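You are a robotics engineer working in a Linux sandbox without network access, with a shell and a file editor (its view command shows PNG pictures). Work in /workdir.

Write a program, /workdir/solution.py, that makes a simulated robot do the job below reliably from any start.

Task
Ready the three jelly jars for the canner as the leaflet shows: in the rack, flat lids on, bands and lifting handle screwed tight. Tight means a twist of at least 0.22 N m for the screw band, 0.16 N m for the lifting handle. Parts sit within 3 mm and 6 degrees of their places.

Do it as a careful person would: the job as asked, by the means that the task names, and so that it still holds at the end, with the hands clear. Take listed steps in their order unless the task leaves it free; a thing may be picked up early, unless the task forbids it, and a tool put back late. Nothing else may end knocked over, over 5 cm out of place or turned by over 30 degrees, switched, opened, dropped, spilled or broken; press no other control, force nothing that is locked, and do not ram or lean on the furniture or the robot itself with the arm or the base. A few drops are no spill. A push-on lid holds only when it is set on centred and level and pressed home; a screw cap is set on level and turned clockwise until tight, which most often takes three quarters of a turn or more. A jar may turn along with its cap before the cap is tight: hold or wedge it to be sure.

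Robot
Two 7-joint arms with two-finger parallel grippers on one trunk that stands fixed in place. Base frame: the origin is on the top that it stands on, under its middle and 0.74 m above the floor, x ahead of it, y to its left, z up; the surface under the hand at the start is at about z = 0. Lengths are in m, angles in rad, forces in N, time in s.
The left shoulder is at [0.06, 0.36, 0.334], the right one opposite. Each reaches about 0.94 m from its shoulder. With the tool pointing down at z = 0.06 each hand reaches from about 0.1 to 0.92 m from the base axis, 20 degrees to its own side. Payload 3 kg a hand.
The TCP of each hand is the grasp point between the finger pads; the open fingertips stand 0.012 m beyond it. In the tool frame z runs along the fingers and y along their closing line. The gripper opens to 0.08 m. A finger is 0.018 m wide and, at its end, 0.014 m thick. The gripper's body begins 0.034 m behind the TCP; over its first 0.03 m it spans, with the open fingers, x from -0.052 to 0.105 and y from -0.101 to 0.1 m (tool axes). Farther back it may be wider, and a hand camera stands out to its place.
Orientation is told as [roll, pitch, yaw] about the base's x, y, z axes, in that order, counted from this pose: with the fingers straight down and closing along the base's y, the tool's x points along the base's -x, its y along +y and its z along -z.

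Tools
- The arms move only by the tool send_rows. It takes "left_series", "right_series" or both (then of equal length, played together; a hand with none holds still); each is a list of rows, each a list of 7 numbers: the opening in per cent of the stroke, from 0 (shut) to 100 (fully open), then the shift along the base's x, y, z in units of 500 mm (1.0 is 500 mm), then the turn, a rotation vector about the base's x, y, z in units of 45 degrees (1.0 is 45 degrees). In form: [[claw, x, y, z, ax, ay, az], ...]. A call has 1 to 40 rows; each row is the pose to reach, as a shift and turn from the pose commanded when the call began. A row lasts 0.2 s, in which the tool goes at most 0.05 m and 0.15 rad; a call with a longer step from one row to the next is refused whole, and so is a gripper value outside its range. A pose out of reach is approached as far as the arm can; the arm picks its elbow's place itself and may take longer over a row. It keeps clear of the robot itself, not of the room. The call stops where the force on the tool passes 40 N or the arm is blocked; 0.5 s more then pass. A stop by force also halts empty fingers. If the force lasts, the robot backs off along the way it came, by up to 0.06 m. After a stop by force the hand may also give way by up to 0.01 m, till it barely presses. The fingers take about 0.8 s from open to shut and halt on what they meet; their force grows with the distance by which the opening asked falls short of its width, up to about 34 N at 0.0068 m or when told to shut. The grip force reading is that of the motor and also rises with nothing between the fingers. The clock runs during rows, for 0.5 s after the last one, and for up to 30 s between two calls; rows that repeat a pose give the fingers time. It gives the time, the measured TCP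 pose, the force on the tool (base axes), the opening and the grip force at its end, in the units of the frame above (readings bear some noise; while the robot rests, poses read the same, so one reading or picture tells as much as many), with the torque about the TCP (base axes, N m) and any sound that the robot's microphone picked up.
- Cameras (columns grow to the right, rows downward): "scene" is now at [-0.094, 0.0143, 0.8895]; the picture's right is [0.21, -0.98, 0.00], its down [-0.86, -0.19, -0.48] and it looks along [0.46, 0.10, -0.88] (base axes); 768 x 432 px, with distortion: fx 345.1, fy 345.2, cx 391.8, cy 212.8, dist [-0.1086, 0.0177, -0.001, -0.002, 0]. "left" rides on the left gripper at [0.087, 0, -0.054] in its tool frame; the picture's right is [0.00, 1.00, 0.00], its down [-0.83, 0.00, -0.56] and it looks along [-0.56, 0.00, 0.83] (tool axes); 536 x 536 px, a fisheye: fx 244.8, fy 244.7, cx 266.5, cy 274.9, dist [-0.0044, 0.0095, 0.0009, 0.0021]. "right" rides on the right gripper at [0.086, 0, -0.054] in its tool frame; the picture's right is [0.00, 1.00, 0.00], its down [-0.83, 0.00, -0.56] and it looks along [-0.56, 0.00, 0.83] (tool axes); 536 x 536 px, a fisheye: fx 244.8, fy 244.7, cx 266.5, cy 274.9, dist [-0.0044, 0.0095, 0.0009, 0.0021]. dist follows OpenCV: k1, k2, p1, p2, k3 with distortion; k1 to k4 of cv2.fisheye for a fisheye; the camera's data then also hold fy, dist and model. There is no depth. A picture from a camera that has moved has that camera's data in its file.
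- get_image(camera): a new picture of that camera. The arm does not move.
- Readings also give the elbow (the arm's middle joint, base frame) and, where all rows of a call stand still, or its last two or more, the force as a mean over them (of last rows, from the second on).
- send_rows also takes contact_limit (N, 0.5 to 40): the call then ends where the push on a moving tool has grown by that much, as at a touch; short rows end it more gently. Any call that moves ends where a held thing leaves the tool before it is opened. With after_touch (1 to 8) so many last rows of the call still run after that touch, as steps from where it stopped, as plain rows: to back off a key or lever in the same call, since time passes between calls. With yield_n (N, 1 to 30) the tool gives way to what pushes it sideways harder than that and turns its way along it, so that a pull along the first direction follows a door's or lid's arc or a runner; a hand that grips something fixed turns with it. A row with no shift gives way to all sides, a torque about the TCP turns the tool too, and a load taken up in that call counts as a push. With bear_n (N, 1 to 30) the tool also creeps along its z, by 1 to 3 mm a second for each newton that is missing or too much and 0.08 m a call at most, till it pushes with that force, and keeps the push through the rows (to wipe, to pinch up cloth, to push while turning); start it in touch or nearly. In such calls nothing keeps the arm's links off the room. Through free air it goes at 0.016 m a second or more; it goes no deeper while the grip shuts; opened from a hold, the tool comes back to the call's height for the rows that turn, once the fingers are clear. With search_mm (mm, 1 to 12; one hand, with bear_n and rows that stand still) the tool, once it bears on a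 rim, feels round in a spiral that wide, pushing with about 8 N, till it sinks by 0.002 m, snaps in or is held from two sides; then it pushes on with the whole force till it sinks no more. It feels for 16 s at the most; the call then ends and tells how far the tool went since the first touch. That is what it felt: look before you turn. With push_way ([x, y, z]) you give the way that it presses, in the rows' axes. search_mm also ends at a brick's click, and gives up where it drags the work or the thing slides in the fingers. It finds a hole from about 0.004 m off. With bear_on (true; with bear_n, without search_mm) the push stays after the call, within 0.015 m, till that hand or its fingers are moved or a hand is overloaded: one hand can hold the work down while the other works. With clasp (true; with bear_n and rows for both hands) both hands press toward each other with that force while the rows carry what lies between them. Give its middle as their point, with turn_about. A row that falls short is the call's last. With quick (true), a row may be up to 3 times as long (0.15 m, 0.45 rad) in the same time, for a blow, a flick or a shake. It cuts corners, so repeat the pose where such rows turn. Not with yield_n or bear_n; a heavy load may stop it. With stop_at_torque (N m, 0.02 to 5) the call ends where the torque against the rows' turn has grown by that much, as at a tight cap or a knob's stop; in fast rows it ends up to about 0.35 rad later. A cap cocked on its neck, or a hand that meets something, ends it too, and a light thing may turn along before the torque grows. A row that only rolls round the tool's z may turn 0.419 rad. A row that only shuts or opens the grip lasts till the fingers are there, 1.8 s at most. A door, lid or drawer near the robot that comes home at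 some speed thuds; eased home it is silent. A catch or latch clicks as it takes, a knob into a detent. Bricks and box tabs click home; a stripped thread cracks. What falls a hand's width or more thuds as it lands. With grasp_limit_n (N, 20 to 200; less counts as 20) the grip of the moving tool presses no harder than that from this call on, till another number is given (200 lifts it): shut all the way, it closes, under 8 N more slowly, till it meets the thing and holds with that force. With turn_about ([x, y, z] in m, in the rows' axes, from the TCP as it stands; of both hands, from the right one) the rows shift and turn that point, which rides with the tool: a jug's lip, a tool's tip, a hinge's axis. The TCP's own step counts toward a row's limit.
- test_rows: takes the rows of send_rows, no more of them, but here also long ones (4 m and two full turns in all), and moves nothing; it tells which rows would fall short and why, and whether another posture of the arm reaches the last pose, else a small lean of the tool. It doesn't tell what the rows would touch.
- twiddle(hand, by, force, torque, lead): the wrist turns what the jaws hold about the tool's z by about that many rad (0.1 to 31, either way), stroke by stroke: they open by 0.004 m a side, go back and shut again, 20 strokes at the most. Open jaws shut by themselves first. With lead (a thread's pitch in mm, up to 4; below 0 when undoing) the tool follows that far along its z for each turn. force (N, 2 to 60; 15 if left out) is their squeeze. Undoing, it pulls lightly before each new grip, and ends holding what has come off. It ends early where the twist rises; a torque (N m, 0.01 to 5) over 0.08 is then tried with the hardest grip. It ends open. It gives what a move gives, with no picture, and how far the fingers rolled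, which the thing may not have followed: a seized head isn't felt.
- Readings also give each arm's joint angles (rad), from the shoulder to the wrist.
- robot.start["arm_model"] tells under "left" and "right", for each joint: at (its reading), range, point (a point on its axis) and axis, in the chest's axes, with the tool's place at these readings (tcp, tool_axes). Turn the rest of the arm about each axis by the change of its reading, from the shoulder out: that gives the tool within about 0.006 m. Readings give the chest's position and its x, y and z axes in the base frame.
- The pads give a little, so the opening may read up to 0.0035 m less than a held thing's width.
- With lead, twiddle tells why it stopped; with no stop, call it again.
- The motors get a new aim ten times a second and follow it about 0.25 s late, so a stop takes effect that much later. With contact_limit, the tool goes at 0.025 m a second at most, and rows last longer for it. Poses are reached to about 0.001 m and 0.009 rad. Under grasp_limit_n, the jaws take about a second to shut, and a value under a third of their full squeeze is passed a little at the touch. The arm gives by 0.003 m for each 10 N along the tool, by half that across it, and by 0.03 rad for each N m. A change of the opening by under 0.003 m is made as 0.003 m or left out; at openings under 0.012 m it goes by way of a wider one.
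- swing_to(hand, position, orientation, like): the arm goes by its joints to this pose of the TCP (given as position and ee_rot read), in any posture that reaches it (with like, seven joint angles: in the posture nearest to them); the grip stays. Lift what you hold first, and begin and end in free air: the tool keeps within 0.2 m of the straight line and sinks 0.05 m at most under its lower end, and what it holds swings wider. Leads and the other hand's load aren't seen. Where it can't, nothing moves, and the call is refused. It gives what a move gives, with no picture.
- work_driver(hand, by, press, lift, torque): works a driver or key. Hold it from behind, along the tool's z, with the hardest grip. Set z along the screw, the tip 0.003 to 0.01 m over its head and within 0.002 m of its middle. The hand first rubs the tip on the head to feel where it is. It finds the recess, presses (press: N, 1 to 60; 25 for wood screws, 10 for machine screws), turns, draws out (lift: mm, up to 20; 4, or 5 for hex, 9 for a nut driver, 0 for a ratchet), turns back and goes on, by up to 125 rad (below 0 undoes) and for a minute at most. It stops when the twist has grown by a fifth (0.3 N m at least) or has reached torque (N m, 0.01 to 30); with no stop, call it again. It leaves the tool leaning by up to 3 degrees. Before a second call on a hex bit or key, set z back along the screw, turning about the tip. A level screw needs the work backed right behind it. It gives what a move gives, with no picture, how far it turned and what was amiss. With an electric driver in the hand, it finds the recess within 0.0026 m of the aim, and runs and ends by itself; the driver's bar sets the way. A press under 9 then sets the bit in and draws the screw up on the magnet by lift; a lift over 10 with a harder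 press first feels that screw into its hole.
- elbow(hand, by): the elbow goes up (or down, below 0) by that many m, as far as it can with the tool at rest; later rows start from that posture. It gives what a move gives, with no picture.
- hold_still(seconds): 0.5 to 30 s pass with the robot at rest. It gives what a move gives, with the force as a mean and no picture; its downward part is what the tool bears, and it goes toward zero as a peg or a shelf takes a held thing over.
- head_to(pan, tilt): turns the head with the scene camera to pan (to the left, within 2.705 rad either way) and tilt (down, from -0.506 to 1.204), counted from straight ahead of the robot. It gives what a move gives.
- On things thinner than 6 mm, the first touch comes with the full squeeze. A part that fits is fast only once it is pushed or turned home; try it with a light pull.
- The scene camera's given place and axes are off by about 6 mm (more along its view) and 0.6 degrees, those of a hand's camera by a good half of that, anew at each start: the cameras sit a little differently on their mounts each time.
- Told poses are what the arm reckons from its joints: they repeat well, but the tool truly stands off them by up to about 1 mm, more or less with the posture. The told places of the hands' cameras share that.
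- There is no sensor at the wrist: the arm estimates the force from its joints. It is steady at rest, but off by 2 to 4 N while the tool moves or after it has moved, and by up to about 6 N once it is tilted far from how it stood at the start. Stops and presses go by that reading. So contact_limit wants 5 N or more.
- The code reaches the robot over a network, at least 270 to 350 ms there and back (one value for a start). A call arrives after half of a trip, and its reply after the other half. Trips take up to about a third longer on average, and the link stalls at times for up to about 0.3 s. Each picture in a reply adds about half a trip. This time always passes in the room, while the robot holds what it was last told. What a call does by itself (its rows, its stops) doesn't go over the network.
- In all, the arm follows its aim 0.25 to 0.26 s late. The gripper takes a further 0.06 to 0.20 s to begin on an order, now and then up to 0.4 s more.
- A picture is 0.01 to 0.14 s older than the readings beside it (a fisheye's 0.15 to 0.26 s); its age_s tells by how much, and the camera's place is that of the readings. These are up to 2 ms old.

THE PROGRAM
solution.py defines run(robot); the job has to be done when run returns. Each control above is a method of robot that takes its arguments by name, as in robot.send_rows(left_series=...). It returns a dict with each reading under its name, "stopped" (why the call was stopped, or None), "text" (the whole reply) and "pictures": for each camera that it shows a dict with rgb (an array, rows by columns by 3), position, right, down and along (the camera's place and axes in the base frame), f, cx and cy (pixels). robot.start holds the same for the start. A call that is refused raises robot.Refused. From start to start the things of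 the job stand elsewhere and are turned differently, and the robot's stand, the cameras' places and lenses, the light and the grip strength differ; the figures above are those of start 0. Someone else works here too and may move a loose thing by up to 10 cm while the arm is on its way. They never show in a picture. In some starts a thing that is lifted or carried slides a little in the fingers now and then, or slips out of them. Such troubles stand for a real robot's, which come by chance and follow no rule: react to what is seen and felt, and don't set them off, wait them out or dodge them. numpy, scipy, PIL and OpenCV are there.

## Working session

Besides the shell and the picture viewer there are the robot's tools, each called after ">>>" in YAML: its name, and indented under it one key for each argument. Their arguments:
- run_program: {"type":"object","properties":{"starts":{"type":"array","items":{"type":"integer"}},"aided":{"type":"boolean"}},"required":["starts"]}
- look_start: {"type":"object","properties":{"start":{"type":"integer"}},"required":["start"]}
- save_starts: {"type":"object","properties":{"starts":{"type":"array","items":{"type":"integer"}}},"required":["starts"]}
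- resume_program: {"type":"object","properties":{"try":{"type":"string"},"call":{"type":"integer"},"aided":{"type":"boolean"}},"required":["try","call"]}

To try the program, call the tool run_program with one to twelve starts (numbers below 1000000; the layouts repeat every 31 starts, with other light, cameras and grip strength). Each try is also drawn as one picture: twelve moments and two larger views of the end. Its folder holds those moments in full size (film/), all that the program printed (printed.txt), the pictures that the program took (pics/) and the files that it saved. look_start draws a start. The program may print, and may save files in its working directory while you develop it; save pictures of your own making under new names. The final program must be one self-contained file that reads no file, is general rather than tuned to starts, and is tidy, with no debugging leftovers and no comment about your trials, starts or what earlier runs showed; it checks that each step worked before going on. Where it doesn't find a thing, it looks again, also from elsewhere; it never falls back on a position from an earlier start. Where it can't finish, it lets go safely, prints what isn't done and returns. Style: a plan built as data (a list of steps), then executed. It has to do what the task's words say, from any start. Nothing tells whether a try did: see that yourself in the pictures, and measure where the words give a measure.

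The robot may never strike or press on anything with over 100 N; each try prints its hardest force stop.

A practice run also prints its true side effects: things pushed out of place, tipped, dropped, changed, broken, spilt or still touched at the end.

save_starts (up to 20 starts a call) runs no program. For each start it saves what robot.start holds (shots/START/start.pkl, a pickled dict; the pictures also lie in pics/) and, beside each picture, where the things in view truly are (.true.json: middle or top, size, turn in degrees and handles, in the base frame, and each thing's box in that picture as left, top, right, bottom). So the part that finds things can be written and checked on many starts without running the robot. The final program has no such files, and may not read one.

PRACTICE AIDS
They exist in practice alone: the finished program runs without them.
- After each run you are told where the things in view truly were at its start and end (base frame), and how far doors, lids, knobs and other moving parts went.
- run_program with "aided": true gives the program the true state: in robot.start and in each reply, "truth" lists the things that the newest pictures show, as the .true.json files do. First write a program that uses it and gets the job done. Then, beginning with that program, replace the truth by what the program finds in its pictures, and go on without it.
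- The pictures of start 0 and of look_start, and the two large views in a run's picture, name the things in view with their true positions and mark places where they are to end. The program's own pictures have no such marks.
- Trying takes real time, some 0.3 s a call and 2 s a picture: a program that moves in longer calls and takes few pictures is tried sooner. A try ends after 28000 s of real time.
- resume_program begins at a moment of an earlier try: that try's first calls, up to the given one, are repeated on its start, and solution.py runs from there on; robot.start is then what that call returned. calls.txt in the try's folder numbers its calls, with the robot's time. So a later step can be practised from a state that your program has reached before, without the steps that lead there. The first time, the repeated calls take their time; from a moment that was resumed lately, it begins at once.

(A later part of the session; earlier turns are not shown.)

```bash
cd /workdir; ls; ls dev dev/src; cmp solution.py dev/final_037.py && echo same; wc -l solution.py
```

```text
__pycache__
dev
pics
runs
shots
solution.py
start0
dev:
__pycache__
a.png
build.py
cal1.pkl
cal18.pkl
cal24.pkl
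cal27.pkl
cal3.pkl
cal4.pkl
common.py
data.py
dry.sh
e1.py
fake.py
final_034.py
final_037.py
kin.py
lg.sh
lib.py
mont.py
old_survey_solution.py
rv.py
sheet.py
sheet0.png
sheet12.png
sheet18.png
sheet24.png
sheet30.png
sheet6.png
slip.py
sol_023.py
solution_020.py
src
src_023
src_029
src_030
src_031
src_033
src_034
src_037
survey.py
t1.py
t2.py
t3.py
t4.py
t5.py
t_band.py
th.py
th2.py
x_flip.py
x_peck.py
x_tight.py
xlib.py

dev/src:
00_head.py
05_const.py
10_geometry.py
20_arm.py
30_camera.py
32_fit.py
34_rack.py
35_table.py
36_things.py
40_world.py
50_hand.py
60_job.py
devlog.py
same
2341 solution.py
```

```bash
cd /workdir; grep -n "class Band" -A62 dev/src/36_things.py | head -190; grep -n "def review_rack" -A45 dev/src/*.py; grep -n "def still_placed" -A22 dev/src/*.py; grep -n "def tighten" -A60 dev/src/60_job.py; ls runs | tail -12
```

```text
205:class Band(Kind):
206-    name = "band"
207-    parts = ((0.028, -0.0075, 0.0075),)
208-    grips, spare_grips, pitches, rests = (0.006, 0.009), (0.0,), (-8, 8), (0, 15, 30, 45, 90)
209-    handed, touch = 0.006, 0.018
210-    seat, way_in, play, leeway, asides = 0.068, 0.015, 0.008, (-0.007, 0.004), (0.0, 0.002, -0.002)
211-    thread = Thread(home=0.062, grip=0.008, press=30.0, turn=7.9, beyond=0.45)
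212-    least_fit, pivots = 0.55, (0.0, 0.0068, -0.0068)
213-    contrast = staticmethod(step_of((-0.3, 0.0, 1.0), 0.15))
214-
215-    def outline(self, eye):
216-        """The flange's two edges or, from below, the skirt's end and as much of the flange's hole as shows."""
217-        hole = circle_edge(0.0183, 0.0068, -1.0, 36)
218-        if eye[2] > 0.0:
219-            return join(circle_edge(0.0274, 0.0068), hole)
220-        at_end = hole[0] + (eye - hole[0]) * 0.014 / (0.0068 - eye[2])
221-        return join(circle_edge(0.028, -0.0075), part_of(hole, np.hypot(*at_end[:, :2].T) < 0.025))
222-
223-    def guesses(self, views, area):
224-        points = np.array([area.sheet(height, 0.002) for height in (0.015, 0.027, 0.042, 0.058, 0.075)])
225-        grey = [seen(views, "grey", layer) for layer in points]
226-        score = np.array([ring_mean(g, 0.018, 0.027, 0.002) - 0.5 * ring_mean(g, 0.0, 0.012, 0.002)
227-                          - ring_mean(g, 0.033, 0.04, 0.002) for g in grey])
228-        return [[along(spot - 0.007 * axis, axis) for axis in [Z] + leaning(20, 6)]
229-                for spot in area.peaks(score, points, 6, 0.035, 0.15)]
230-
231-
232:class BandOnJar(Band):
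233-    """Over the rack, a band's rim differs from what is behind it in little more than brightness."""
234-
235-    least_fit = 0.65
236-
237-    @staticmethod
238-    def contrast(inner, outer):
239-        return np.maximum(Band.contrast(inner, outer), 0.7 * any_step(inner, outer))
240-
241-
242-class Handle(Kind):
243-    name, count = "handle", 1
244-    parts = ((0.0065, -0.06, 0.038), (0.017, 0.038, 0.06))
245-    grips, spare_grips, pitches, rests = (0.049,), (0.02, 0.0, -0.02, -0.04, -0.052), (-88, 8), (85,)
246-    shorts, pitch_cost = (0.0, 0.005, 0.008), 5.0
247-    seat, way_in, play, wobble, leeway = 0.076, 0.016, 0.01, 11.0, (-0.0026, 0.005)
248-    search, pecks = 0.0, np.vstack([np.zeros(3), ring(0.0026, 0.0, 6)])
249-    thread = Thread(home=0.072, grip=0.05, press=18.0, turn=25.05, beyond=0.15)
250-    least_fit = 0.45
251-    shape = ((0.0, -0.06), (0.006, -0.06), (0.006, 0.038), (0.013, 0.0381), (0.0165, 0.042), (0.0165, 0.056),
252-             (0.013, 0.06), (0.0, 0.06))
253-    contrast = staticmethod(any_step)
254-
255-    def outline(self, eye):
256-        return silhouette(self.shape, eye)
257-
258-    def holds(self, only_to_move):
259-        """To draw it out of a corner, the fingertips may also span the knob's length, just above the tube."""
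260-        tools, costs = super().holds(only_to_move)
261-        if not only_to_move:
262-            return tools, costs
263-        ends = backed(grip_of(np.pi / 2.0, self.grips[0]), 0.0205) @ spin(Z, np.radians([-90.0, 90.0]))
264-        return np.vstack([tools, ends]), np.append(costs, (9.0, 9.0))
265-
266-    def likeness(self, views, poses):
267-        """How much the colours at each pose are those of a dark knob on a lighter metal tube."""
268-        knob = carry(poses, np.vstack([ring(0.009, height, 8) for height in (0.044, 0.049, 0.054)]))
269-        tube = carry(poses, np.linspace(-0.055, 0.03, 10)[:, None] * Z)
270-        darker = seen(views, "light", tube).mean(-1) - seen(views, "light", knob).mean(-1)
271-        metal = 1.0 - seen(views, "felt", tube).mean(-1)
272-        return ramp(seen(views, "dark", knob).mean(-1), 0.4, 0.85) * ramp(metal, 0.2, 0.7) * ramp(darker, -0.1, 0.3)
273-
274-    def guesses(self, views, area):
275-        found = []
276-        for height, axes in ((0.024, leaning(81, 90)), (0.088, leaning(85, 90)), (0.121, [Z])):
277-            points = area.sheet(height, 0.003)
278-            dark = seen(views, "dark", points)
279-            knobs = ring_mean(dark, 0.0, 0.013, 0.003) - 0.5 * ring_mean(dark, 0.024, 0.034, 0.003)
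280-            for knob in area.peaks(knobs * area.clear_of_rack(points), points, 6 if height < 0.05 else 2, 0.025, 0.35):
281-                poses = np.array([along(knob - 0.049 * axis, axis) for axis in axes])
282-                tubes = [seen(views, "plain", carry(poses, np.linspace(-0.055, 0.03, 10)[:, None] * Z)
283-                              + aside * np.cross(Z, axes)[:, None]).mean(-1) for aside in (0.0, -0.014, 0.014)]
284-                score = self.likeness(views, poses) * (0.3 + tubes[0] - 0.4 * (tubes[1] + tubes[2]))
285-                if score.max() > 0.05:
286-                    found.append([shifted(poses[np.argmax(score)], rise * Z) for rise in (0.0, -0.006, 0.006)])
287-        return found
288-
289-    def fit(self, views, poses, hiders):
290-        pose, score = best_fit(views, self, poses, hiders=hiders)
291-        return pose, score * self.likeness(views, pose)
292-
293-
294-JAR, LID, BAND, HANDLE = KINDS = Jar(), Lid(), Band(), Handle()
dev/src/40_world.py:178:    def review_rack(self, views):
dev/src/40_world.py-179-        """Whatever no longer shows in its place is no longer counted as being there."""
dev/src/40_world.py-180-        if not self.locate_rack(views):
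dev/src/40_world.py-181-            raise Trouble("the rack does not show")
dev/src/40_world.py-182-        for cup in range(3):
dev/src/40_world.py-183-            jelly, gold = self.cup_colours(views, self.rack, cup)
dev/src/40_world.py-184-            log("     cup", cup, jelly, gold)  # dev
dev/src/40_world.py-185-            for thing in self.stack(cup)[::-1]:
dev/src/40_world.py-186-                lidded = gold > 0.5 * jelly + 0.15
dev/src/40_world.py-187-                shows = {JAR: jelly + gold > 0.3, LID: lidded}.get(thing.kind, True)
dev/src/40_world.py-188-                if shows and (thing.kind is JAR and lidded or self.locate_stack(views, cup) or thing.kind is not BAND):
dev/src/40_world.py-189-                    break
dev/src/40_world.py-190-                self.things.remove(thing)
dev/src/40_world.py-191-        for handle in self.stack(STUD):
dev/src/40_world.py-192-            if not self.still_placed(handle, views):
dev/src/40_world.py-193-                self.things.remove(handle)
dev/src/40_world.py-194-
dev/src/40_world.py-195-    def in_the_way(self, kind, place):
dev/src/40_world.py-196-        """The loose things that lie on a place or close by it."""
dev/src/40_world.py-197-        column = self.seat(kind, place) + np.linspace(kind.bottom, 0.1, 12)[:, None] * Z
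dev/src/40_world.py-198-        return [thing for thing in self.things if thing.place is None
dev/src/40_world.py-199-                and clearance(column, thing.kind.solids(thing.pose)) < kind.parts[0][0] + 0.006]
dev/src/40_world.py-200-
dev/src/40_world.py-201-    def adopt(self, thing, views):
dev/src/40_world.py-202-        """Counts a thing as placed if it sits level where one of its kind belongs next."""
dev/src/40_world.py-203-        kind, pose = thing.kind, thing.pose
dev/src/40_world.py-204-        for place in [STUD] if kind is HANDLE else range(3):
dev/src/40_world.py-205-            off = thing.middle - self.seat(kind, place)
dev/src/40_world.py-206-            if len(self.stack(place)) == KINDS.index(kind) % STUD and np.linalg.norm(off) < 0.015 and tilt_of(pose) < 0.3:
dev/src/40_world.py-207-                thing.place, thing.pose = place, frame((*pose[:2, 3], self.height(kind, place)))
dev/src/40_world.py-208-                if self.still_placed(thing, views):
dev/src/40_world.py-209-                    return
dev/src/40_world.py-210-                thing.place, thing.pose = None, pose
dev/src/40_world.py-211-
dev/src/40_world.py-212-    # ---- loose things
dev/src/40_world.py-213-
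dev/src/40_world.py-214-    def refine(self, thing, view):
dev/src/40_world.py-215-        """Makes a loose thing's pose exact by a close view."""
dev/src/40_world.py-216-        kind, views = thing.kind, thing.views[-4:] + [view]
dev/src/40_world.py-217-        hiders = self.hiders() + [
dev/src/40_world.py-218-            solid for other in self.things if other is not thing for solid in other.kind.solids(other.pose)]
dev/src/40_world.py-219-        near = slide_onto([view], kind, thing.pose, hiders)[0]
dev/src/40_world.py-220-        pose = kind.settle(views, best_fit(views, kind, [thing.pose, near], hiders=hiders)[0], hiders)
dev/src/40_world.py-221-        exact, score = fit([view], kind, pose, (0.003, 0.002, 0.0015), sliding, hiders)
dev/src/40_world.py-222-        log("     near", kind.name, (near[:2, 3] - thing.middle[:2]) * 1000, (pose[:3, 3] - thing.middle) * 1000, (exact - pose)[:2, 3] * 1000, "%.2f" % score)  # dev
dev/src/40_world.py-223-        if score < 0.75 * kind.least_fit or np.linalg.norm(exact - pose) > 0.004:
dev/src/40_world.py:163:    def still_placed(self, thing, views):
dev/src/40_world.py-164-        """Whether the views show a placed thing sitting level on what is under it; its place is made exact."""
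dev/src/40_world.py-165-        kind, look, hiders = thing.kind, LOOK_IN_PLACE[thing.kind], self.hiders_of(thing)
dev/src/40_world.py-166-        level, score = slide_onto(views, look, thing.pose, hiders)
dev/src/40_world.py-167-        tipped, tipped_score = fit(views, look, level, (0.004, 0.003, 0.002, 0.0015), tipping, hiders)
dev/src/40_world.py-168-        off = level[:2, 3] - self.seat(kind, thing.place)[:2]
dev/src/40_world.py-169-        log("     placed?", kind.name, "off", off * 1000, "moved", (level[:2, 3] - thing.middle[:2]) * 1000, "score %.2f tipped %.2f tilt %.1f" % (score, tipped_score, np.degrees(tilt_of(tipped))))  # dev
dev/src/40_world.py-170-        check(kind.name, level)  # dev
dev/src/40_world.py-171-        askew = tilt_of(tipped) > np.radians(kind.wobble) and tipped_score > score + 0.12
dev/src/40_world.py-172-        if askew or score < 0.8 * look.least_fit or np.linalg.norm(off) > kind.play:
dev/src/40_world.py-173-            return False
dev/src/40_world.py-174-        for each in self.stack(thing.place) if kind is BAND else [thing]:
dev/src/40_world.py-175-            each.pose = frame((*level[:2, 3], each.middle[2]))
dev/src/40_world.py-176-        return True
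dev/src/40_world.py-177-
dev/src/40_world.py-178-    def review_rack(self, views):
dev/src/40_world.py-179-        """Whatever no longer shows in its place is no longer counted as being there."""
dev/src/40_world.py-180-        if not self.locate_rack(views):
dev/src/40_world.py-181-            raise Trouble("the rack does not show")
dev/src/40_world.py-182-        for cup in range(3):
dev/src/40_world.py-183-            jelly, gold = self.cup_colours(views, self.rack, cup)
dev/src/40_world.py-184-            log("     cup", cup, jelly, gold)  # dev
dev/src/40_world.py-185-            for thing in self.stack(cup)[::-1]:
493:    def tighten(self, kind, place):
494-        """Step: the band or handle is screwed tight, and is seen to sit in its place."""
495-        world, thing = self.world, self.world.placed(kind, place)
496-        world.doubts = [thing.middle]
497-        moves = [move for hand in self.hands for move in self.screwing_moves(hand, thing)]
498-        if not moves:
499-            raise Trouble(f"there is no room to turn the {kind.name}")
500-        hand = self.approach(min(moves, key=lambda move: move.cost + 2.0 * (move.hand is not self.hand)))
501-        if not world.still_placed(thing, [hand.look()]):
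502-            raise Trouble(f"the {kind.name} does not sit in its place")
503-        self.close_on(hand, thing)
504-        amiss = self.screw_down(hand, thing)
505-        self.release(hand, thing)
506-        hand.rise(0.07)
507-        if amiss:
508-            raise Trouble(f"the {kind.name} {amiss}")
509-        world.tight[place] = True
510-        if not world.still_placed(thing, [hand.look()]):
511-            raise Trouble(f"the {kind.name} does not show in its place")
512-        world.doubts = []
513-
514-    # ---- carrying out the plan
515-
516-    def is_done(self, step):
517-        thing = self.world.placed(step.kind, step.place)
518-        return thing is not None and (self.world.tight[step.place] or step.action is not Job.tighten)
519-
520-    def clear_hands(self):
521-        """After a failure: an empty hand gets clear of things, and one that still holds something sets it down."""
522-        for hand in self.hands:
523-            if not hand.held and not hand.parked:
524-                if hand.opening == 0.0 and hand.width > 0.008:
525-                    hand.set_fingers(min(hand.width + 0.014, STROKE))
526-                if clearance(carry(hand.pose, hand.outline()), hand.surroundings()) < 0.02:
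527-                    hand.withdraw(backed(hand.pose, 0.04))
528-                hand.rise(0.01)
529-        for hand in self.hands:
530-            if hand.held:
531-                self.use(hand).rise(0.01)
532-                self.set_down(hand)
533-
534-    def next_step(self, plan):
535-        """The first step that is not done, after looking at whatever is in doubt; None if all is seen to be done."""
536-        world = self.world
537-        if world.leaflet is None:
538-            self.survey()
539-        if world.doubts or any(hand.held for hand in self.hands):
540-            self.clear_hands()
541-        while world.doubts:
542-            spot = world.doubts[0]
543-            world.doubts = [other for other in world.doubts if np.linalg.norm((other - spot)[:2]) > 0.1]
544-            self.look_again(spot)
545-        if all(map(self.is_done, plan)):
546-            world.review_rack(self.overview(world.rack[:3, 3], 0.3))
547-        return next((step for step in plan if not self.is_done(step)), None)
548-
549-    def try_each(self, *actions):
550-        for action in actions:
551-            try:
552-                action()
553-            except self.failures as trouble:
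036_start126
036_start128
037_start131
037_start132
037_start133
037_start134
037_start135
037_start136
037_start137
037_start138
037_start139
037_start140
```

```bash
cd /workdir; for s in 135 133; do d=$(ls -d runs/*037*${s}* runs/037*/*${s}* 2>/dev/null | head -1); echo $d; ls $d | head; tail -40 $d/printed.txt | cut -c1-220; done
```

```text
runs/037_start135
calls.txt
film
film.png
pics
printed.txt
solution.py
Trying again: the band does not show in its place
Trying again: there is no room to grasp a lid
Trying again: the lid is not where it was seen
Trying again: the fingers did not close on the lid
Trying again: the jar is not where it was seen
Not done: jar 3 into the rack; flat lid onto jar 3; screw band onto jar 3; screw band of jar 3 tight; lifting handle onto the stud; lifting handle tight
runs/037_start133
calls.txt
film
film.png
pics
printed.txt
solution.py
Trying again: no band shows on the table
Trying again: no band shows on the table
Trying again: no band shows on the table
Trying again: no band shows on the table
Trying again: no band shows on the table
Trying again: no band shows on the table
Not done: screw band onto jar 3; screw band of jar 3 tight; lifting handle onto the stud; lifting handle tight
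```

```bash
cd /workdir; grep -n "guesses" dev/src/*.py; grep -n "def find" -A32 dev/src/36_things.py dev/src/40_world.py | head -120; grep -n "tight\[" dev/src/*.py; grep -n "def leaning" -A6 dev/src/*.py; grep -n "def peaks" -A14 dev/src/*.py; grep -n "class Kind" -A50 dev/src/36_things.py; ls runs/037_start133/pics | tail -12; grep -n "stopped\|force" runs/037_start135/calls.txt | tail -12 | cut -c1-200; tail -60 runs/037_start135/calls.txt | cut -c1-150
```

```text
dev/src/32_fit.py:122:    """The best fit from several first guesses."""
dev/src/36_things.py:155:    def guesses(self, views, area):
dev/src/36_things.py:198:    def guesses(self, views, area):
dev/src/36_things.py:223:    def guesses(self, views, area):
dev/src/36_things.py:274:    def guesses(self, views, area):
dev/src/40_world.py:243:            guesses = kind.guesses(views, area) + [[thing.pose] for thing in old if thing.kind is kind]
dev/src/40_world.py:244:            for pose, score in sorted((kind.fit(views, poses, hiders) for poses in guesses), key=lambda f: -f[1]):
dev/src/60_job.py:383:        self.world.turned[place], self.world.tight[place] = 0.0, False
dev/src/60_job.py:509:        world.tight[place] = True
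dev/src/60_job.py:518:        return thing is not None and (self.world.tight[step.place] or step.action is not Job.tighten)
dev/src/36_things.py:3:def leaning(tilt, count):
dev/src/36_things.py-4-    """Axes that lean by tilt degrees, all round."""
dev/src/36_things.py-5-    return list(ring(np.sin(np.radians(tilt)), np.cos(np.radians(tilt)), count))
dev/src/36_things.py-6-
dev/src/36_things.py-7-
dev/src/36_things.py-8-class Area:
dev/src/36_things.py-9-    """The part of the table that is searched: round a point, and not under the leaflet."""
dev/src/30_camera.py:132:def peaks(score, points, count, apart, least=-np.inf):
dev/src/30_camera.py-133-    """The points with the highest scores, no two of them close together."""
dev/src/30_camera.py-134-    score, points, found = score.ravel().copy(), points.reshape(-1, 3), []
dev/src/30_camera.py-135-    while len(found) < count and score.max(initial=-np.inf) > least:
dev/src/30_camera.py-136-        found.append(points[np.argmax(score)])
dev/src/30_camera.py-137-        score[np.linalg.norm(points - found[-1], axis=1) < apart] = -np.inf
dev/src/30_camera.py-138-    return found
dev/src/30_camera.py-139-
dev/src/30_camera.py-140-
--
dev/src/36_things.py:25:    def peaks(self, score, points, count, apart, least):
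dev/src/36_things.py-26-        return peaks(score * self.holds(points), points, count, apart, least)
dev/src/36_things.py-27-
dev/src/36_things.py-28-
dev/src/36_things.py-29-def grip_of(pitch, height):
dev/src/36_things.py-30-    """The tool's pose on a thing: over its axis, leaned about the closing line."""
dev/src/36_things.py-31-    return frame(np.multiply.outer(height, Z)) @ spin(Y, pitch) @ frame(axes=TOOL_DOWN)
dev/src/36_things.py-32-
dev/src/36_things.py-33-
dev/src/36_things.py-34-# The height of a thing's middle when it is screwed home, the height above that at which it is gripped, the press (N)
dev/src/36_things.py-35-# that keeps what is under it from turning along, the turn (rad) till it is home, and the further turn that tightens it.
dev/src/36_things.py-36-Thread = namedtuple("Thread", "home grip press turn beyond")
dev/src/36_things.py-37-
dev/src/36_things.py-38-
dev/src/36_things.py-39-class Kind:
39:class Kind:
40-    """A turned part: its frame lies in its middle, with z toward the end that belongs on top."""
41-
42-    name, count = "", 3
43-    parts = ()                # the cylinders that make it up: radius, bottom, top
44-    grips = ()                # heights of the grasp point above its middle, the best first
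45-    spare_grips = ()          # more of them, good enough to move it to a better spot
46-    shorts = (0.0,)           # how far the grasp point may stay short of its axis, for the fingertips' sake
47-    pitches = (0, 0)          # the tool's lean (degrees) against its axis with which it can be put in place
48-    pitch_cost = 1.5
49-    handed = None             # the height of the grasp point when it is taken over from the other hand
50-    touch = None              # how far from its middle a fingertip presses to drag it, if it is flat
51-    rests = ()                # leans (degrees) with which it can be let go on the table, the best first
52-    seat = 0.0                # height of its middle as it is put in place
53-    way_in = 0.0              # how far above that it is still clear of everything
54-    play = 0.0                # how far off centre it may then be
55-    wobble = 5.5              # and how far (degrees) it may then seem to lean
56-    leeway = -0.007, 0.005    # how much lower or higher than planned the hand may end, as the thing may have slid in it
57-    search = 3.0              # how far (mm) it may feel round for its place
58-    asides = (0.0,) * 3       # how far aside each attempt to put it in place aims, as it may have pivoted in the hand
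59-    pecks = np.zeros((1, 3))  # the spots that each attempt tries, one after the other
60-    thread = None
61-    least_fit = 0.5
62-    pivots = (0.0,)           # heights about which it may be turned over and still look much the same
63-    contrast = None
64-
65-    @property
66-    def bottom(self):
67-        return self.parts[0][1]
68-
69-    @property
70-    def from_above(self):
71-        return grip_of(0.0, self.thread.grip)
72-
73-    def solids(self, pose):
74-        return [Solid(pose @ frame((low + high) / 2.0 * Z), (radius, (high - low) / 2.0))
75-                for radius, low, high in self.parts]
76-
77-    def points(self):
78-        return np.vstack([ring(radius, height, 12) for radius, low, high in self.parts
79-                          for height in np.linspace(low, high, int((high - low) / 0.02) + 2)])
80-
81-    def width(self, tool):
82-        """What the fingers span with the tool at this pose in the thing's frame."""
83-        radius, low, high = min(self.parts, key=lambda part: max(part[1] - tool[2, 3], tool[2, 3] - part[2]))
84-        return high - low if abs(tool[2, 1]) > 0.7 else 2.0 * radius
85-
86-    def holds(self, only_to_move):
87-        """The tool's poses on the thing in which the pads alone touch it, and a cost for each."""
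88-        heights = np.array(self.grips + (self.spare_grips if only_to_move else ()))
89-        pitches = np.arange(-176, 180, 8) if only_to_move else np.arange(self.pitches[0], self.pitches[1] + 1, 4)
397_left.json
397_left.png
399_left.json
399_left.png
401_left.json
401_left.png
404_right.json
404_right.png
406_right.json
406_right.png
408_right.json
408_right.png
560 1127.6 s get_image
561 1129.9 s swing_to
562 1132.5 s swing_to
563 1132.8 s get_image
564 1137.5 s swing_to
565 1137.9 s get_image
566 1139.8 s swing_to
567 1140.1 s get_image
568 1157.3 s swing_to
569 1158.7 s send_rows
570 1162.1 s swing_to
571 1165.4 s swing_to
572 1166.8 s send_rows
573 1171.6 s send_rows
574 1175.5 s send_rows
575 1177.1 s send_rows
576 1178.3 s send_rows
577 1180.8 s swing_to
578 1183.2 s swing_to
579 1187.4 s swing_to
580 1187.8 s get_image
581 1189.8 s swing_to
582 1190.2 s get_image
583 1194.7 s swing_to
584 1195.1 s get_image
585 1218.0 s swing_to
586 1219.9 s send_rows
587 1224.2 s swing_to
588 1228.5 s swing_to
589 1228.8 s get_image
590 1230.5 s send_rows
591 1232.9 s swing_to
592 1235.3 s swing_to
593 1239.8 s swing_to
594 1240.2 s get_image
595 1242.2 s swing_to
596 1242.5 s get_image
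597 1244.5 s swing_to
598 1244.8 s get_image
599 1258.5 s swing_to
600 1261.0 s swing_to
601 1263.4 s swing_to
602 1263.8 s get_image
603 1265.8 s send_rows
604 1269.3 s send_rows
605 1271.4 s send_rows
606 1273.3 s send_rows
607 1275.6 s swing_to
608 1276.0 s get_image
609 1280.3 s send_rows
610 1283.5 s send_rows
611 1284.7 s send_rows
612 1286.0 s send_rows
613 1287.2 s send_rows
614 1288.4 s send_rows
615 1290.3 s send_rows
616 1291.7 s send_rows
617 1293.1 s send_rows
618 1294.4 s send_rows
619 1297.3 s swing_to
```

View /workdir/runs/037_start135/film.png

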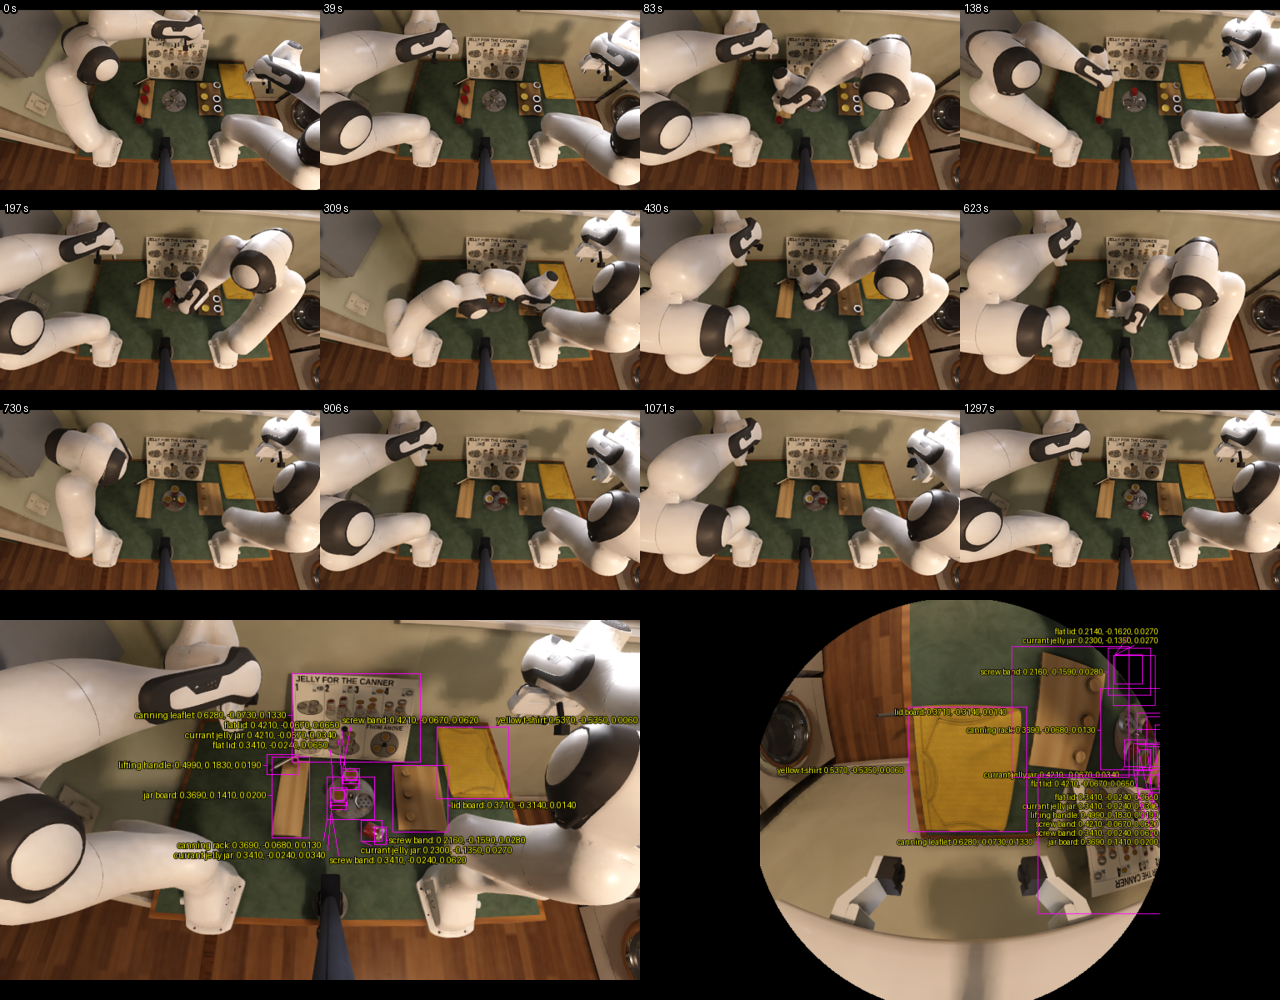

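View /workdir/runs/037_start133/film.png

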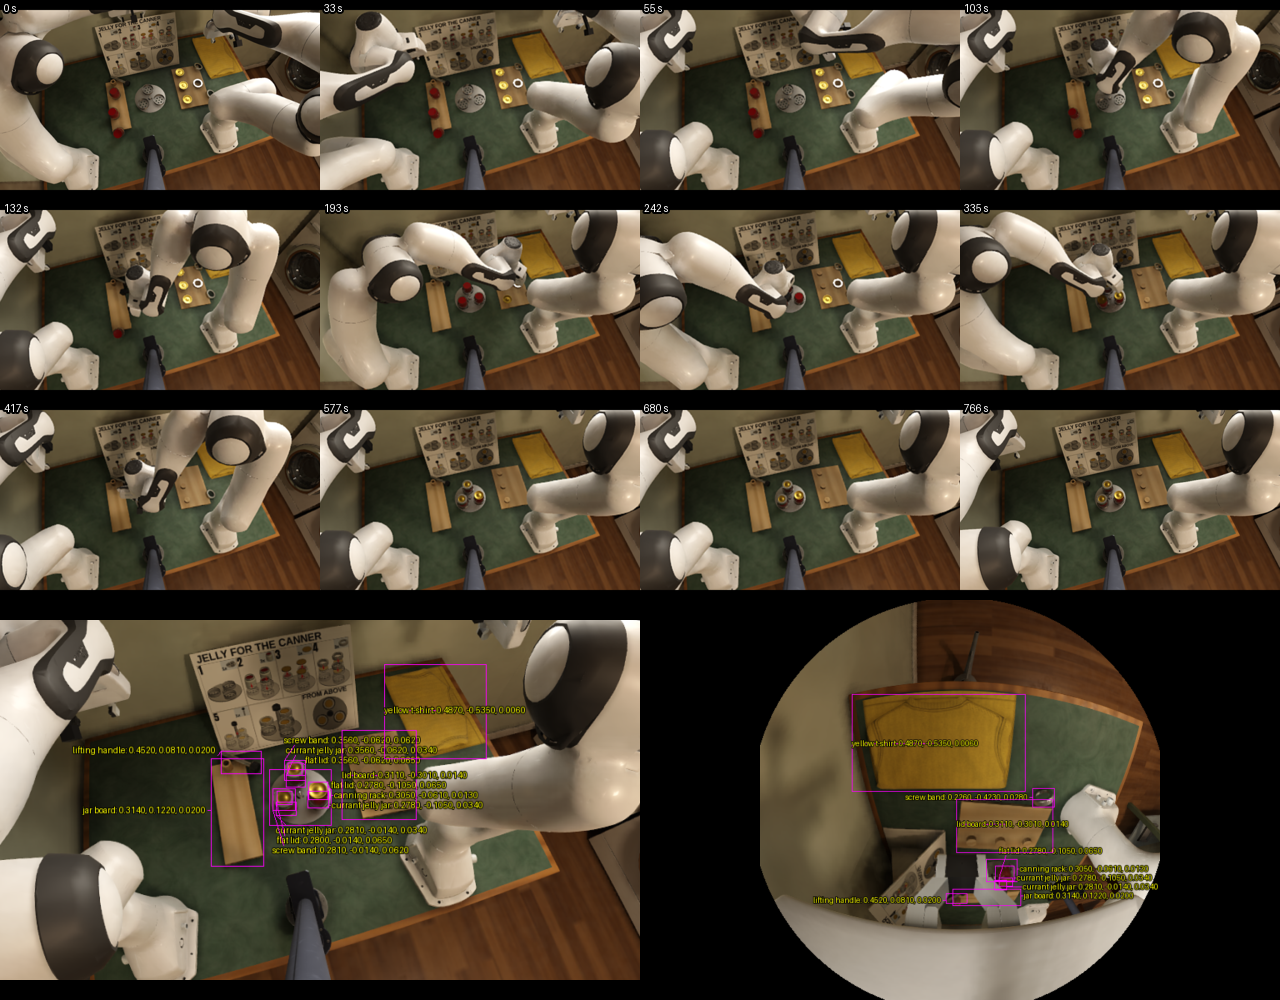

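```bash
cd /workdir; sed -n 226,262p dev/src/40_world.py; sed -n 8,27p dev/src/36_things.py; sed -n 90,135p dev/src/36_things.py; grep -n "def look_again" -A16 dev/src/60_job.py; grep -n "shows on the table" -B14 dev/src/60_job.py; cat dev/common.py | head -40; grep -n "class View" -A22 dev/src/30_camera.py; sed -n 2,400p runs/037_start133/calls.txt | grep -c get_image; cat runs/037_start133/pics/408_right.json | head -c 600; ls runs/037_start133/pics/*.png | tail -40 | xargs -n1 basename | tr '\n' ' '
```

```text
        check(kind.name, thing.pose)  # dev

    def hiders(self):
        return LEAFLET.solids(self.leaflet) + [solid for board, pose in self.boards.items() for solid in board.solids(pose)]

    def unmoved(self, thing, views):
        pose, score = fit(views, thing.kind, thing.pose, (0.005, 0.003, 0.002), sliding, self.hiders())
        return score > thing.kind.least_fit and np.linalg.norm(pose[:3, 3] - thing.middle) < 0.003

    def search(self, views, middle, radius, missing=None):
        """Brings what is known of the loose things round a point up to date; one at that point is measured anew.
        For a kind that is missing, a poorer likeness will do."""
        area, hiders = Area(middle, radius, self.leaflet, self.rack), self.hiders()
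        old = [thing for thing in self.things if thing.place is None and area.holds(thing.middle[None])[0]
               and not (np.linalg.norm((thing.middle - middle)[:2]) > 0.03 and self.unmoved(thing, views))]
        self.things = [thing for thing in self.things if thing not in old]
        for kind in KINDS:
            guesses = kind.guesses(views, area) + [[thing.pose] for thing in old if thing.kind is kind]
            for pose, score in sorted((kind.fit(views, poses, hiders) for poses in guesses), key=lambda f: -f[1]):
                rivals = [thing for thing in self.things if thing.kind is kind]
                apart = min((np.linalg.norm(thing.middle - pose[:3, 3]) for thing in rivals), default=1.0)
                log("   found", kind.name, pose[:3, 3], "tilt %.0f" % np.degrees(tilt_of(pose)), "%.2f" % score, "apart %.3f" % apart)  # dev
                if score < (0.8 if kind is missing else 1.0) * kind.least_fit or apart < 0.025:
                    continue
                pose = kind.settle(views, pose, hiders)
                if clearance(carry(pose, kind.points()), LEAFLET.solids(self.leaflet) + [TABLE]) < -0.007:
                    continue
                if len(rivals) == kind.count:
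                    weakest = min(rivals, key=lambda thing: thing.score + (thing.place is not None))
                    if weakest.place is not None or score < weakest.score + 0.03:
                        continue
                    self.things.remove(weakest)
                thing = Thing(kind, pose, views, score)
                self.things.append(thing)
                self.adopt(thing, views)
                check(kind.name, thing.pose)  # dev
        for lid in self.loose(LID):
class Area:
    """The part of the table that is searched: round a point, and not under the leaflet."""

    def __init__(self, middle, radius, leaflet, rack):
        self.middle, self.radius, self.leaflet, self.rack = middle, radius, leaflet, rack

    def holds(self, points):
        local = np.abs(carry(inverse(self.leaflet), points))
        return ((np.linalg.norm((points - self.middle)[..., :2], axis=-1) < self.radius) & (points[..., 0] > 0.09)
                & ((local[..., 0] > LEAFLET.depth) | (local[..., 1] > LEAFLET.width)))

    def clear_of_rack(self, points):
        return (np.linalg.norm((points - self.rack[:3, 3])[..., :2], axis=-1) > RACK_RADIUS) | (points[..., 2] > 0.06)

    def sheet(self, height, step):
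        return sheet(self.middle - self.radius - 0.04, self.middle + self.radius + 0.04, height, step)

    def peaks(self, score, points, count, apart, least):
        return peaks(score * self.holds(points), points, count, apart, least)

        pitch, choice, short = grid(np.radians(pitches), np.arange(len(heights)), self.shorts).T
        tools = backed(grip_of(pitch, heights[choice.astype(int)]), short[:, None])
        costs = 4.0 * np.minimum(np.abs(pitch), 0.2) + self.pitch_cost * pitch ** 2 + 0.7 * choice + 2e4 * short ** 2
        fingers = carry(tools, np.array([hand_points(self.width(tool) + 0.004)[0] for tool in tools]))
        clear = clearance(fingers, self.solids(frame())) > 0.0015
        clear &= carry(inverse(tools), self.points())[..., 2].min(-1) > -0.031
        return tools[clear], costs[clear]

    def lowest(self, pose):
        return carry(pose, self.points())[..., 2].min(-1)

    def fit(self, views, poses, hiders):
        """The best pose and its score. Both ways up are tried; upright and not sunk into the ground is likelier."""
        def merit(pose, score):
            sunk = -clearance(carry(pose, self.points()), hiders + [TABLE])
            return score + 0.08 * pose[2, 2] - 0.3 * ramp(sunk, 0.004, 0.009)

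        found = best_fit(views, self, poses, hiders=hiders)
        flipped = best_fit(views, self, [found[0] @ spin(X, np.pi, pivot * Z) for pivot in self.pivots], hiders=hiders)
        log("     jar ways", self.name, found[1], tilt_of(found[0]), flipped[1], tilt_of(flipped[0]), merit(*found), merit(*flipped))  # dev
        return max(found, flipped, key=lambda way: merit(*way))

    def settle(self, views, pose, hiders):
        """A thing that nearly stands on the table, a board or a pedestal does so exactly, if that fits as well."""
        level = min((0.0, BOARD_TOP, PEDESTAL_TOP), key=lambda top: abs(pose[2, 3] + self.bottom - top))
        standing = along((*pose[:2, 3], level - self.bottom), np.copysign(1.0, pose[2, 2]) * Z)
        tilt, off = np.degrees(angle_between(pose[:3, 2], standing[:3, 2])), abs(pose[2, 3] - standing[2, 3])
        if tilt > 16.0 or off > 0.007:
            return pose
        standing, score = fit(views, self, standing, (0.004, 0.002, 0.0015), sliding, hiders)
        return standing if tilt < 12.0 and off < 0.005 or score > agreement(views, self, pose, hiders) - 0.06 else pose


class Jar(Kind):
    name = "jar"
    parts = ((0.027, -0.031, 0.016), (0.0225, 0.016, 0.031))
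    grips, spare_grips, pitches, rests = (0.012, 0.006), (0.0,), (-16, 16), (0, 8, 15, 90)
    handed = 0.012
    seat, way_in, play, asides = 0.034, 0.03, 0.012, (0.0, 0.003, -0.003)
    least_fit, pivots = 0.45, (-0.002,)
    jelly = ((0.0, -0.0275), (0.021, -0.0275), (0.024, -0.0245), (0.024, 0.0115), (0.0204, 0.018), (0.0204, 0.0235),
             (0.0, 0.0235))
    contrast = staticmethod(step_of((0.65, -1.0, 0.3), 0.12))

    def outline(self, eye):
        """The jelly through the glass and, seen from above, its brighter top inside the mouth."""
86:    def look_again(self, middle):
87-        """Looks closely round a point where something went otherwise than planned."""
88-        views = self.overview(np.array([np.clip(middle[0], 0.26, 0.48), middle[1], 0.0]), 0.3)
89-        if np.linalg.norm(middle - self.world.rack[:3, 3]) < 0.25:
90-            self.world.review_rack(views)
91-        self.world.search(views, middle * (1.0, 1.0, 0.0), 0.22)
92-
93-    # ---- planning
94-
95-    def plan_release(self, hand, kind, grip, seats, costs, without):
96-        """The best Move that brings a thing, held in that way, to one of the seats."""
97-        opening = kind.width(inverse(grip)) + 0.013
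98-        points = np.vstack([hand_points(opening)[0], carry(grip, kind.points())])
99-        return hand.plan(seats @ inverse(grip), self.vary(costs), way_to_release(points), opening, without)
100-
101-    def plan_placing(self, hand, thing, grip, place):
102-        """The best Move to a place. Over the stud, the wrist leaves the other side free for the other hand's camera."""
344-                if high < 0.0:
345-                    break
346-            hand.rise(0.04)
347-        raise Trouble(f"the {kind.name} does not go down into its place")
348-
349-    def fetch(self, kind, place):
350-        """Picks up a thing of that kind. Gives the hand, or None if something had to be moved first."""
351-        world = self.world
352-        if not world.loose(kind):
353-            self.survey(kind)
354-        blockers = world.in_the_way(kind, place)
355-        things = sorted(world.loose(kind), key=lambda thing: self.vary(
356-            tilt_of(thing.pose) + np.linalg.norm(thing.middle - world.rack[:3, 3])))
357-        if not things:
358:            raise Trouble(f"no {kind.name} shows on the table")
import json,pickle,glob,numpy as np,cv2
def truth(s):
    th={}
    for c in ('scene','left','right'):
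        for t in json.load(open(f'/workdir/shots/{s}/pics/000_{c}.true.json'))['things']:
            if 'centre' in t: th[(t['name'],tuple(t['centre']))]=t
    return [t for k,t in sorted(th.items())]
def start(s): return pickle.load(open(f'/workdir/shots/{s}/start.pkl','rb'))
class Cam:
    def __init__(s,d,rgb=None):
        s.p=np.array(d['position'],float); s.R=np.array([d['right'],d['down'],d['along']],float).T
        u,_,vt=np.linalg.svd(s.R); s.R=u@vt
        s.f=np.array([d['f'],d['fy']]); s.c=np.array([d['cx'],d['cy']]); s.k=np.array(d['dist'],float); s.fish=d['model']=='fisheye'
        s.rgb=d.get('rgb') if rgb is None else rgb
    def proj(s,P):
        q=(np.asarray(P,float)-s.p)@s.R
        if s.fish:
            r=np.hypot(q[...,0],q[...,1])+1e-12; t=np.arctan2(r,q[...,2]); t2=t*t
            td=t*(1+t2*(s.k[0]+t2*(s.k[1]+t2*(s.k[2]+t2*s.k[3]))))
            return q[...,:2]*(td/r)[...,None]*s.f+s.c
        x=q[...,0]/q[...,2];y=q[...,1]/q[...,2];r2=x*x+y*y;k=s.k
        m=1+r2*(k[0]+r2*(k[1]+r2*k[4]))
        return np.stack([x*m+2*k[2]*x*y+k[3]*(r2+2*x*x),y*m+k[2]*(r2+2*y*y)+2*k[3]*x*y],-1)*s.f+s.c
def load(f):
    f=f[:-4] if f.endswith('.png') else f
    return Cam(json.load(open(f+'.json')),cv2.imread(f+'.png')[...,::-1].copy())
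def ortho(cam,o,u,v,w,h,res,grid=0.01,gm=0.7):
    o,u,v=map(np.array,(o,u,v))
    a=(np.arange(int(w/res))+.5)*res-w/2; b=(np.arange(int(h/res))+.5)*res-h/2
    P=o+a[None,:,None]*u-b[:,None,None]*v
    uv=cam.proj(P).astype(np.float32)
    im=cv2.remap(cam.rgb[...,::-1],uv[...,0],uv[...,1],cv2.INTER_CUBIC)
    im=(255*(im/255.)**gm).astype(np.uint8)
    if grid:
        for i in range(-50,51):
            for j in range(-50,51):
                x=int((i*grid+w/2)/res);y=int((h/2-j*grid)/res)
                cv2.circle(im,(x,y),2 if i==0 or j==0 else 1,(0,255,255) if (i,j)!=(0,0) else (255,0,255),-1)
    return im
29:class View:
30-    """A picture with its lens and pose, its colours sorted by material, and what the gripper hides."""
31-
32-    def __init__(self, picture, pose=None, tool=None, opening=STROKE, felt=None):
33-        self.pose = camera_pose(picture) if pose is None else pose
34-        self.tool = tool
35-        self.focal = np.array([picture["f"], picture["fy"]])
36-        self.middle = np.array([picture["cx"], picture["cy"]])
37-        self.dist, self.fisheye = np.asarray(picture["dist"], float), picture["model"] == "fisheye"
38-        self.rgb = blur(picture["rgb"], 0.7)
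39-        self.free = self.free_mask(opening)
40-        self.felt = self.felt_colour() if felt is None else felt
41-        self.rgb *= np.exp(np.insert(FELT_CHROMA - self.felt, 1, 0.0)).astype(np.float32)
42-
43-    @property
44-    def eye(self):
45-        return self.pose[:3, 3]
46-
47-    def project(self, points):
48-        """Pixels of points in the base frame; those behind the lens fall outside the picture."""
49-        local, k = (points - self.eye) @ self.pose[:3, :3], self.dist
50-        if self.fisheye:
51-            off = np.hypot(local[..., 0], local[..., 1]) + 1e-12
83
{"position": [0.5674, -0.3418, 0.3282], "right": [-0.2261, -0.9741, 0.0002], "down": [-0.8061, 0.1872, 0.5614], "along": [-0.5469, 0.1269, -0.8275], "f": 244.8, "cx": 266.5, "cy": 274.9, "fy": 244.7, "dist": [-0.0044, 0.0095, 0.0009, 0.0021], "model": "fisheye", "age_s": 0.254}302_right.png 313_right.png 315_right.png 318_right.png 321_left.png 323_left.png 325_left.png 328_right.png 330_right.png 333_right.png 336_left.png 338_left.png 340_left.png 344_right.png 346_right.png 348_right.png 351_left.png 354_left.png 356_left.png 359_right.png 361_right.png 363_right.png 367_left.png 369_left.png 371_left.png 374_right.png 376_right.png 378_right.png 382_left.png 384_left.png 386_left.png 389_right.png 391_right.png 393_right.png 397_left.png 399_left.png 401_left.png 404_right.png 406_right.png 408_right.png 
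```

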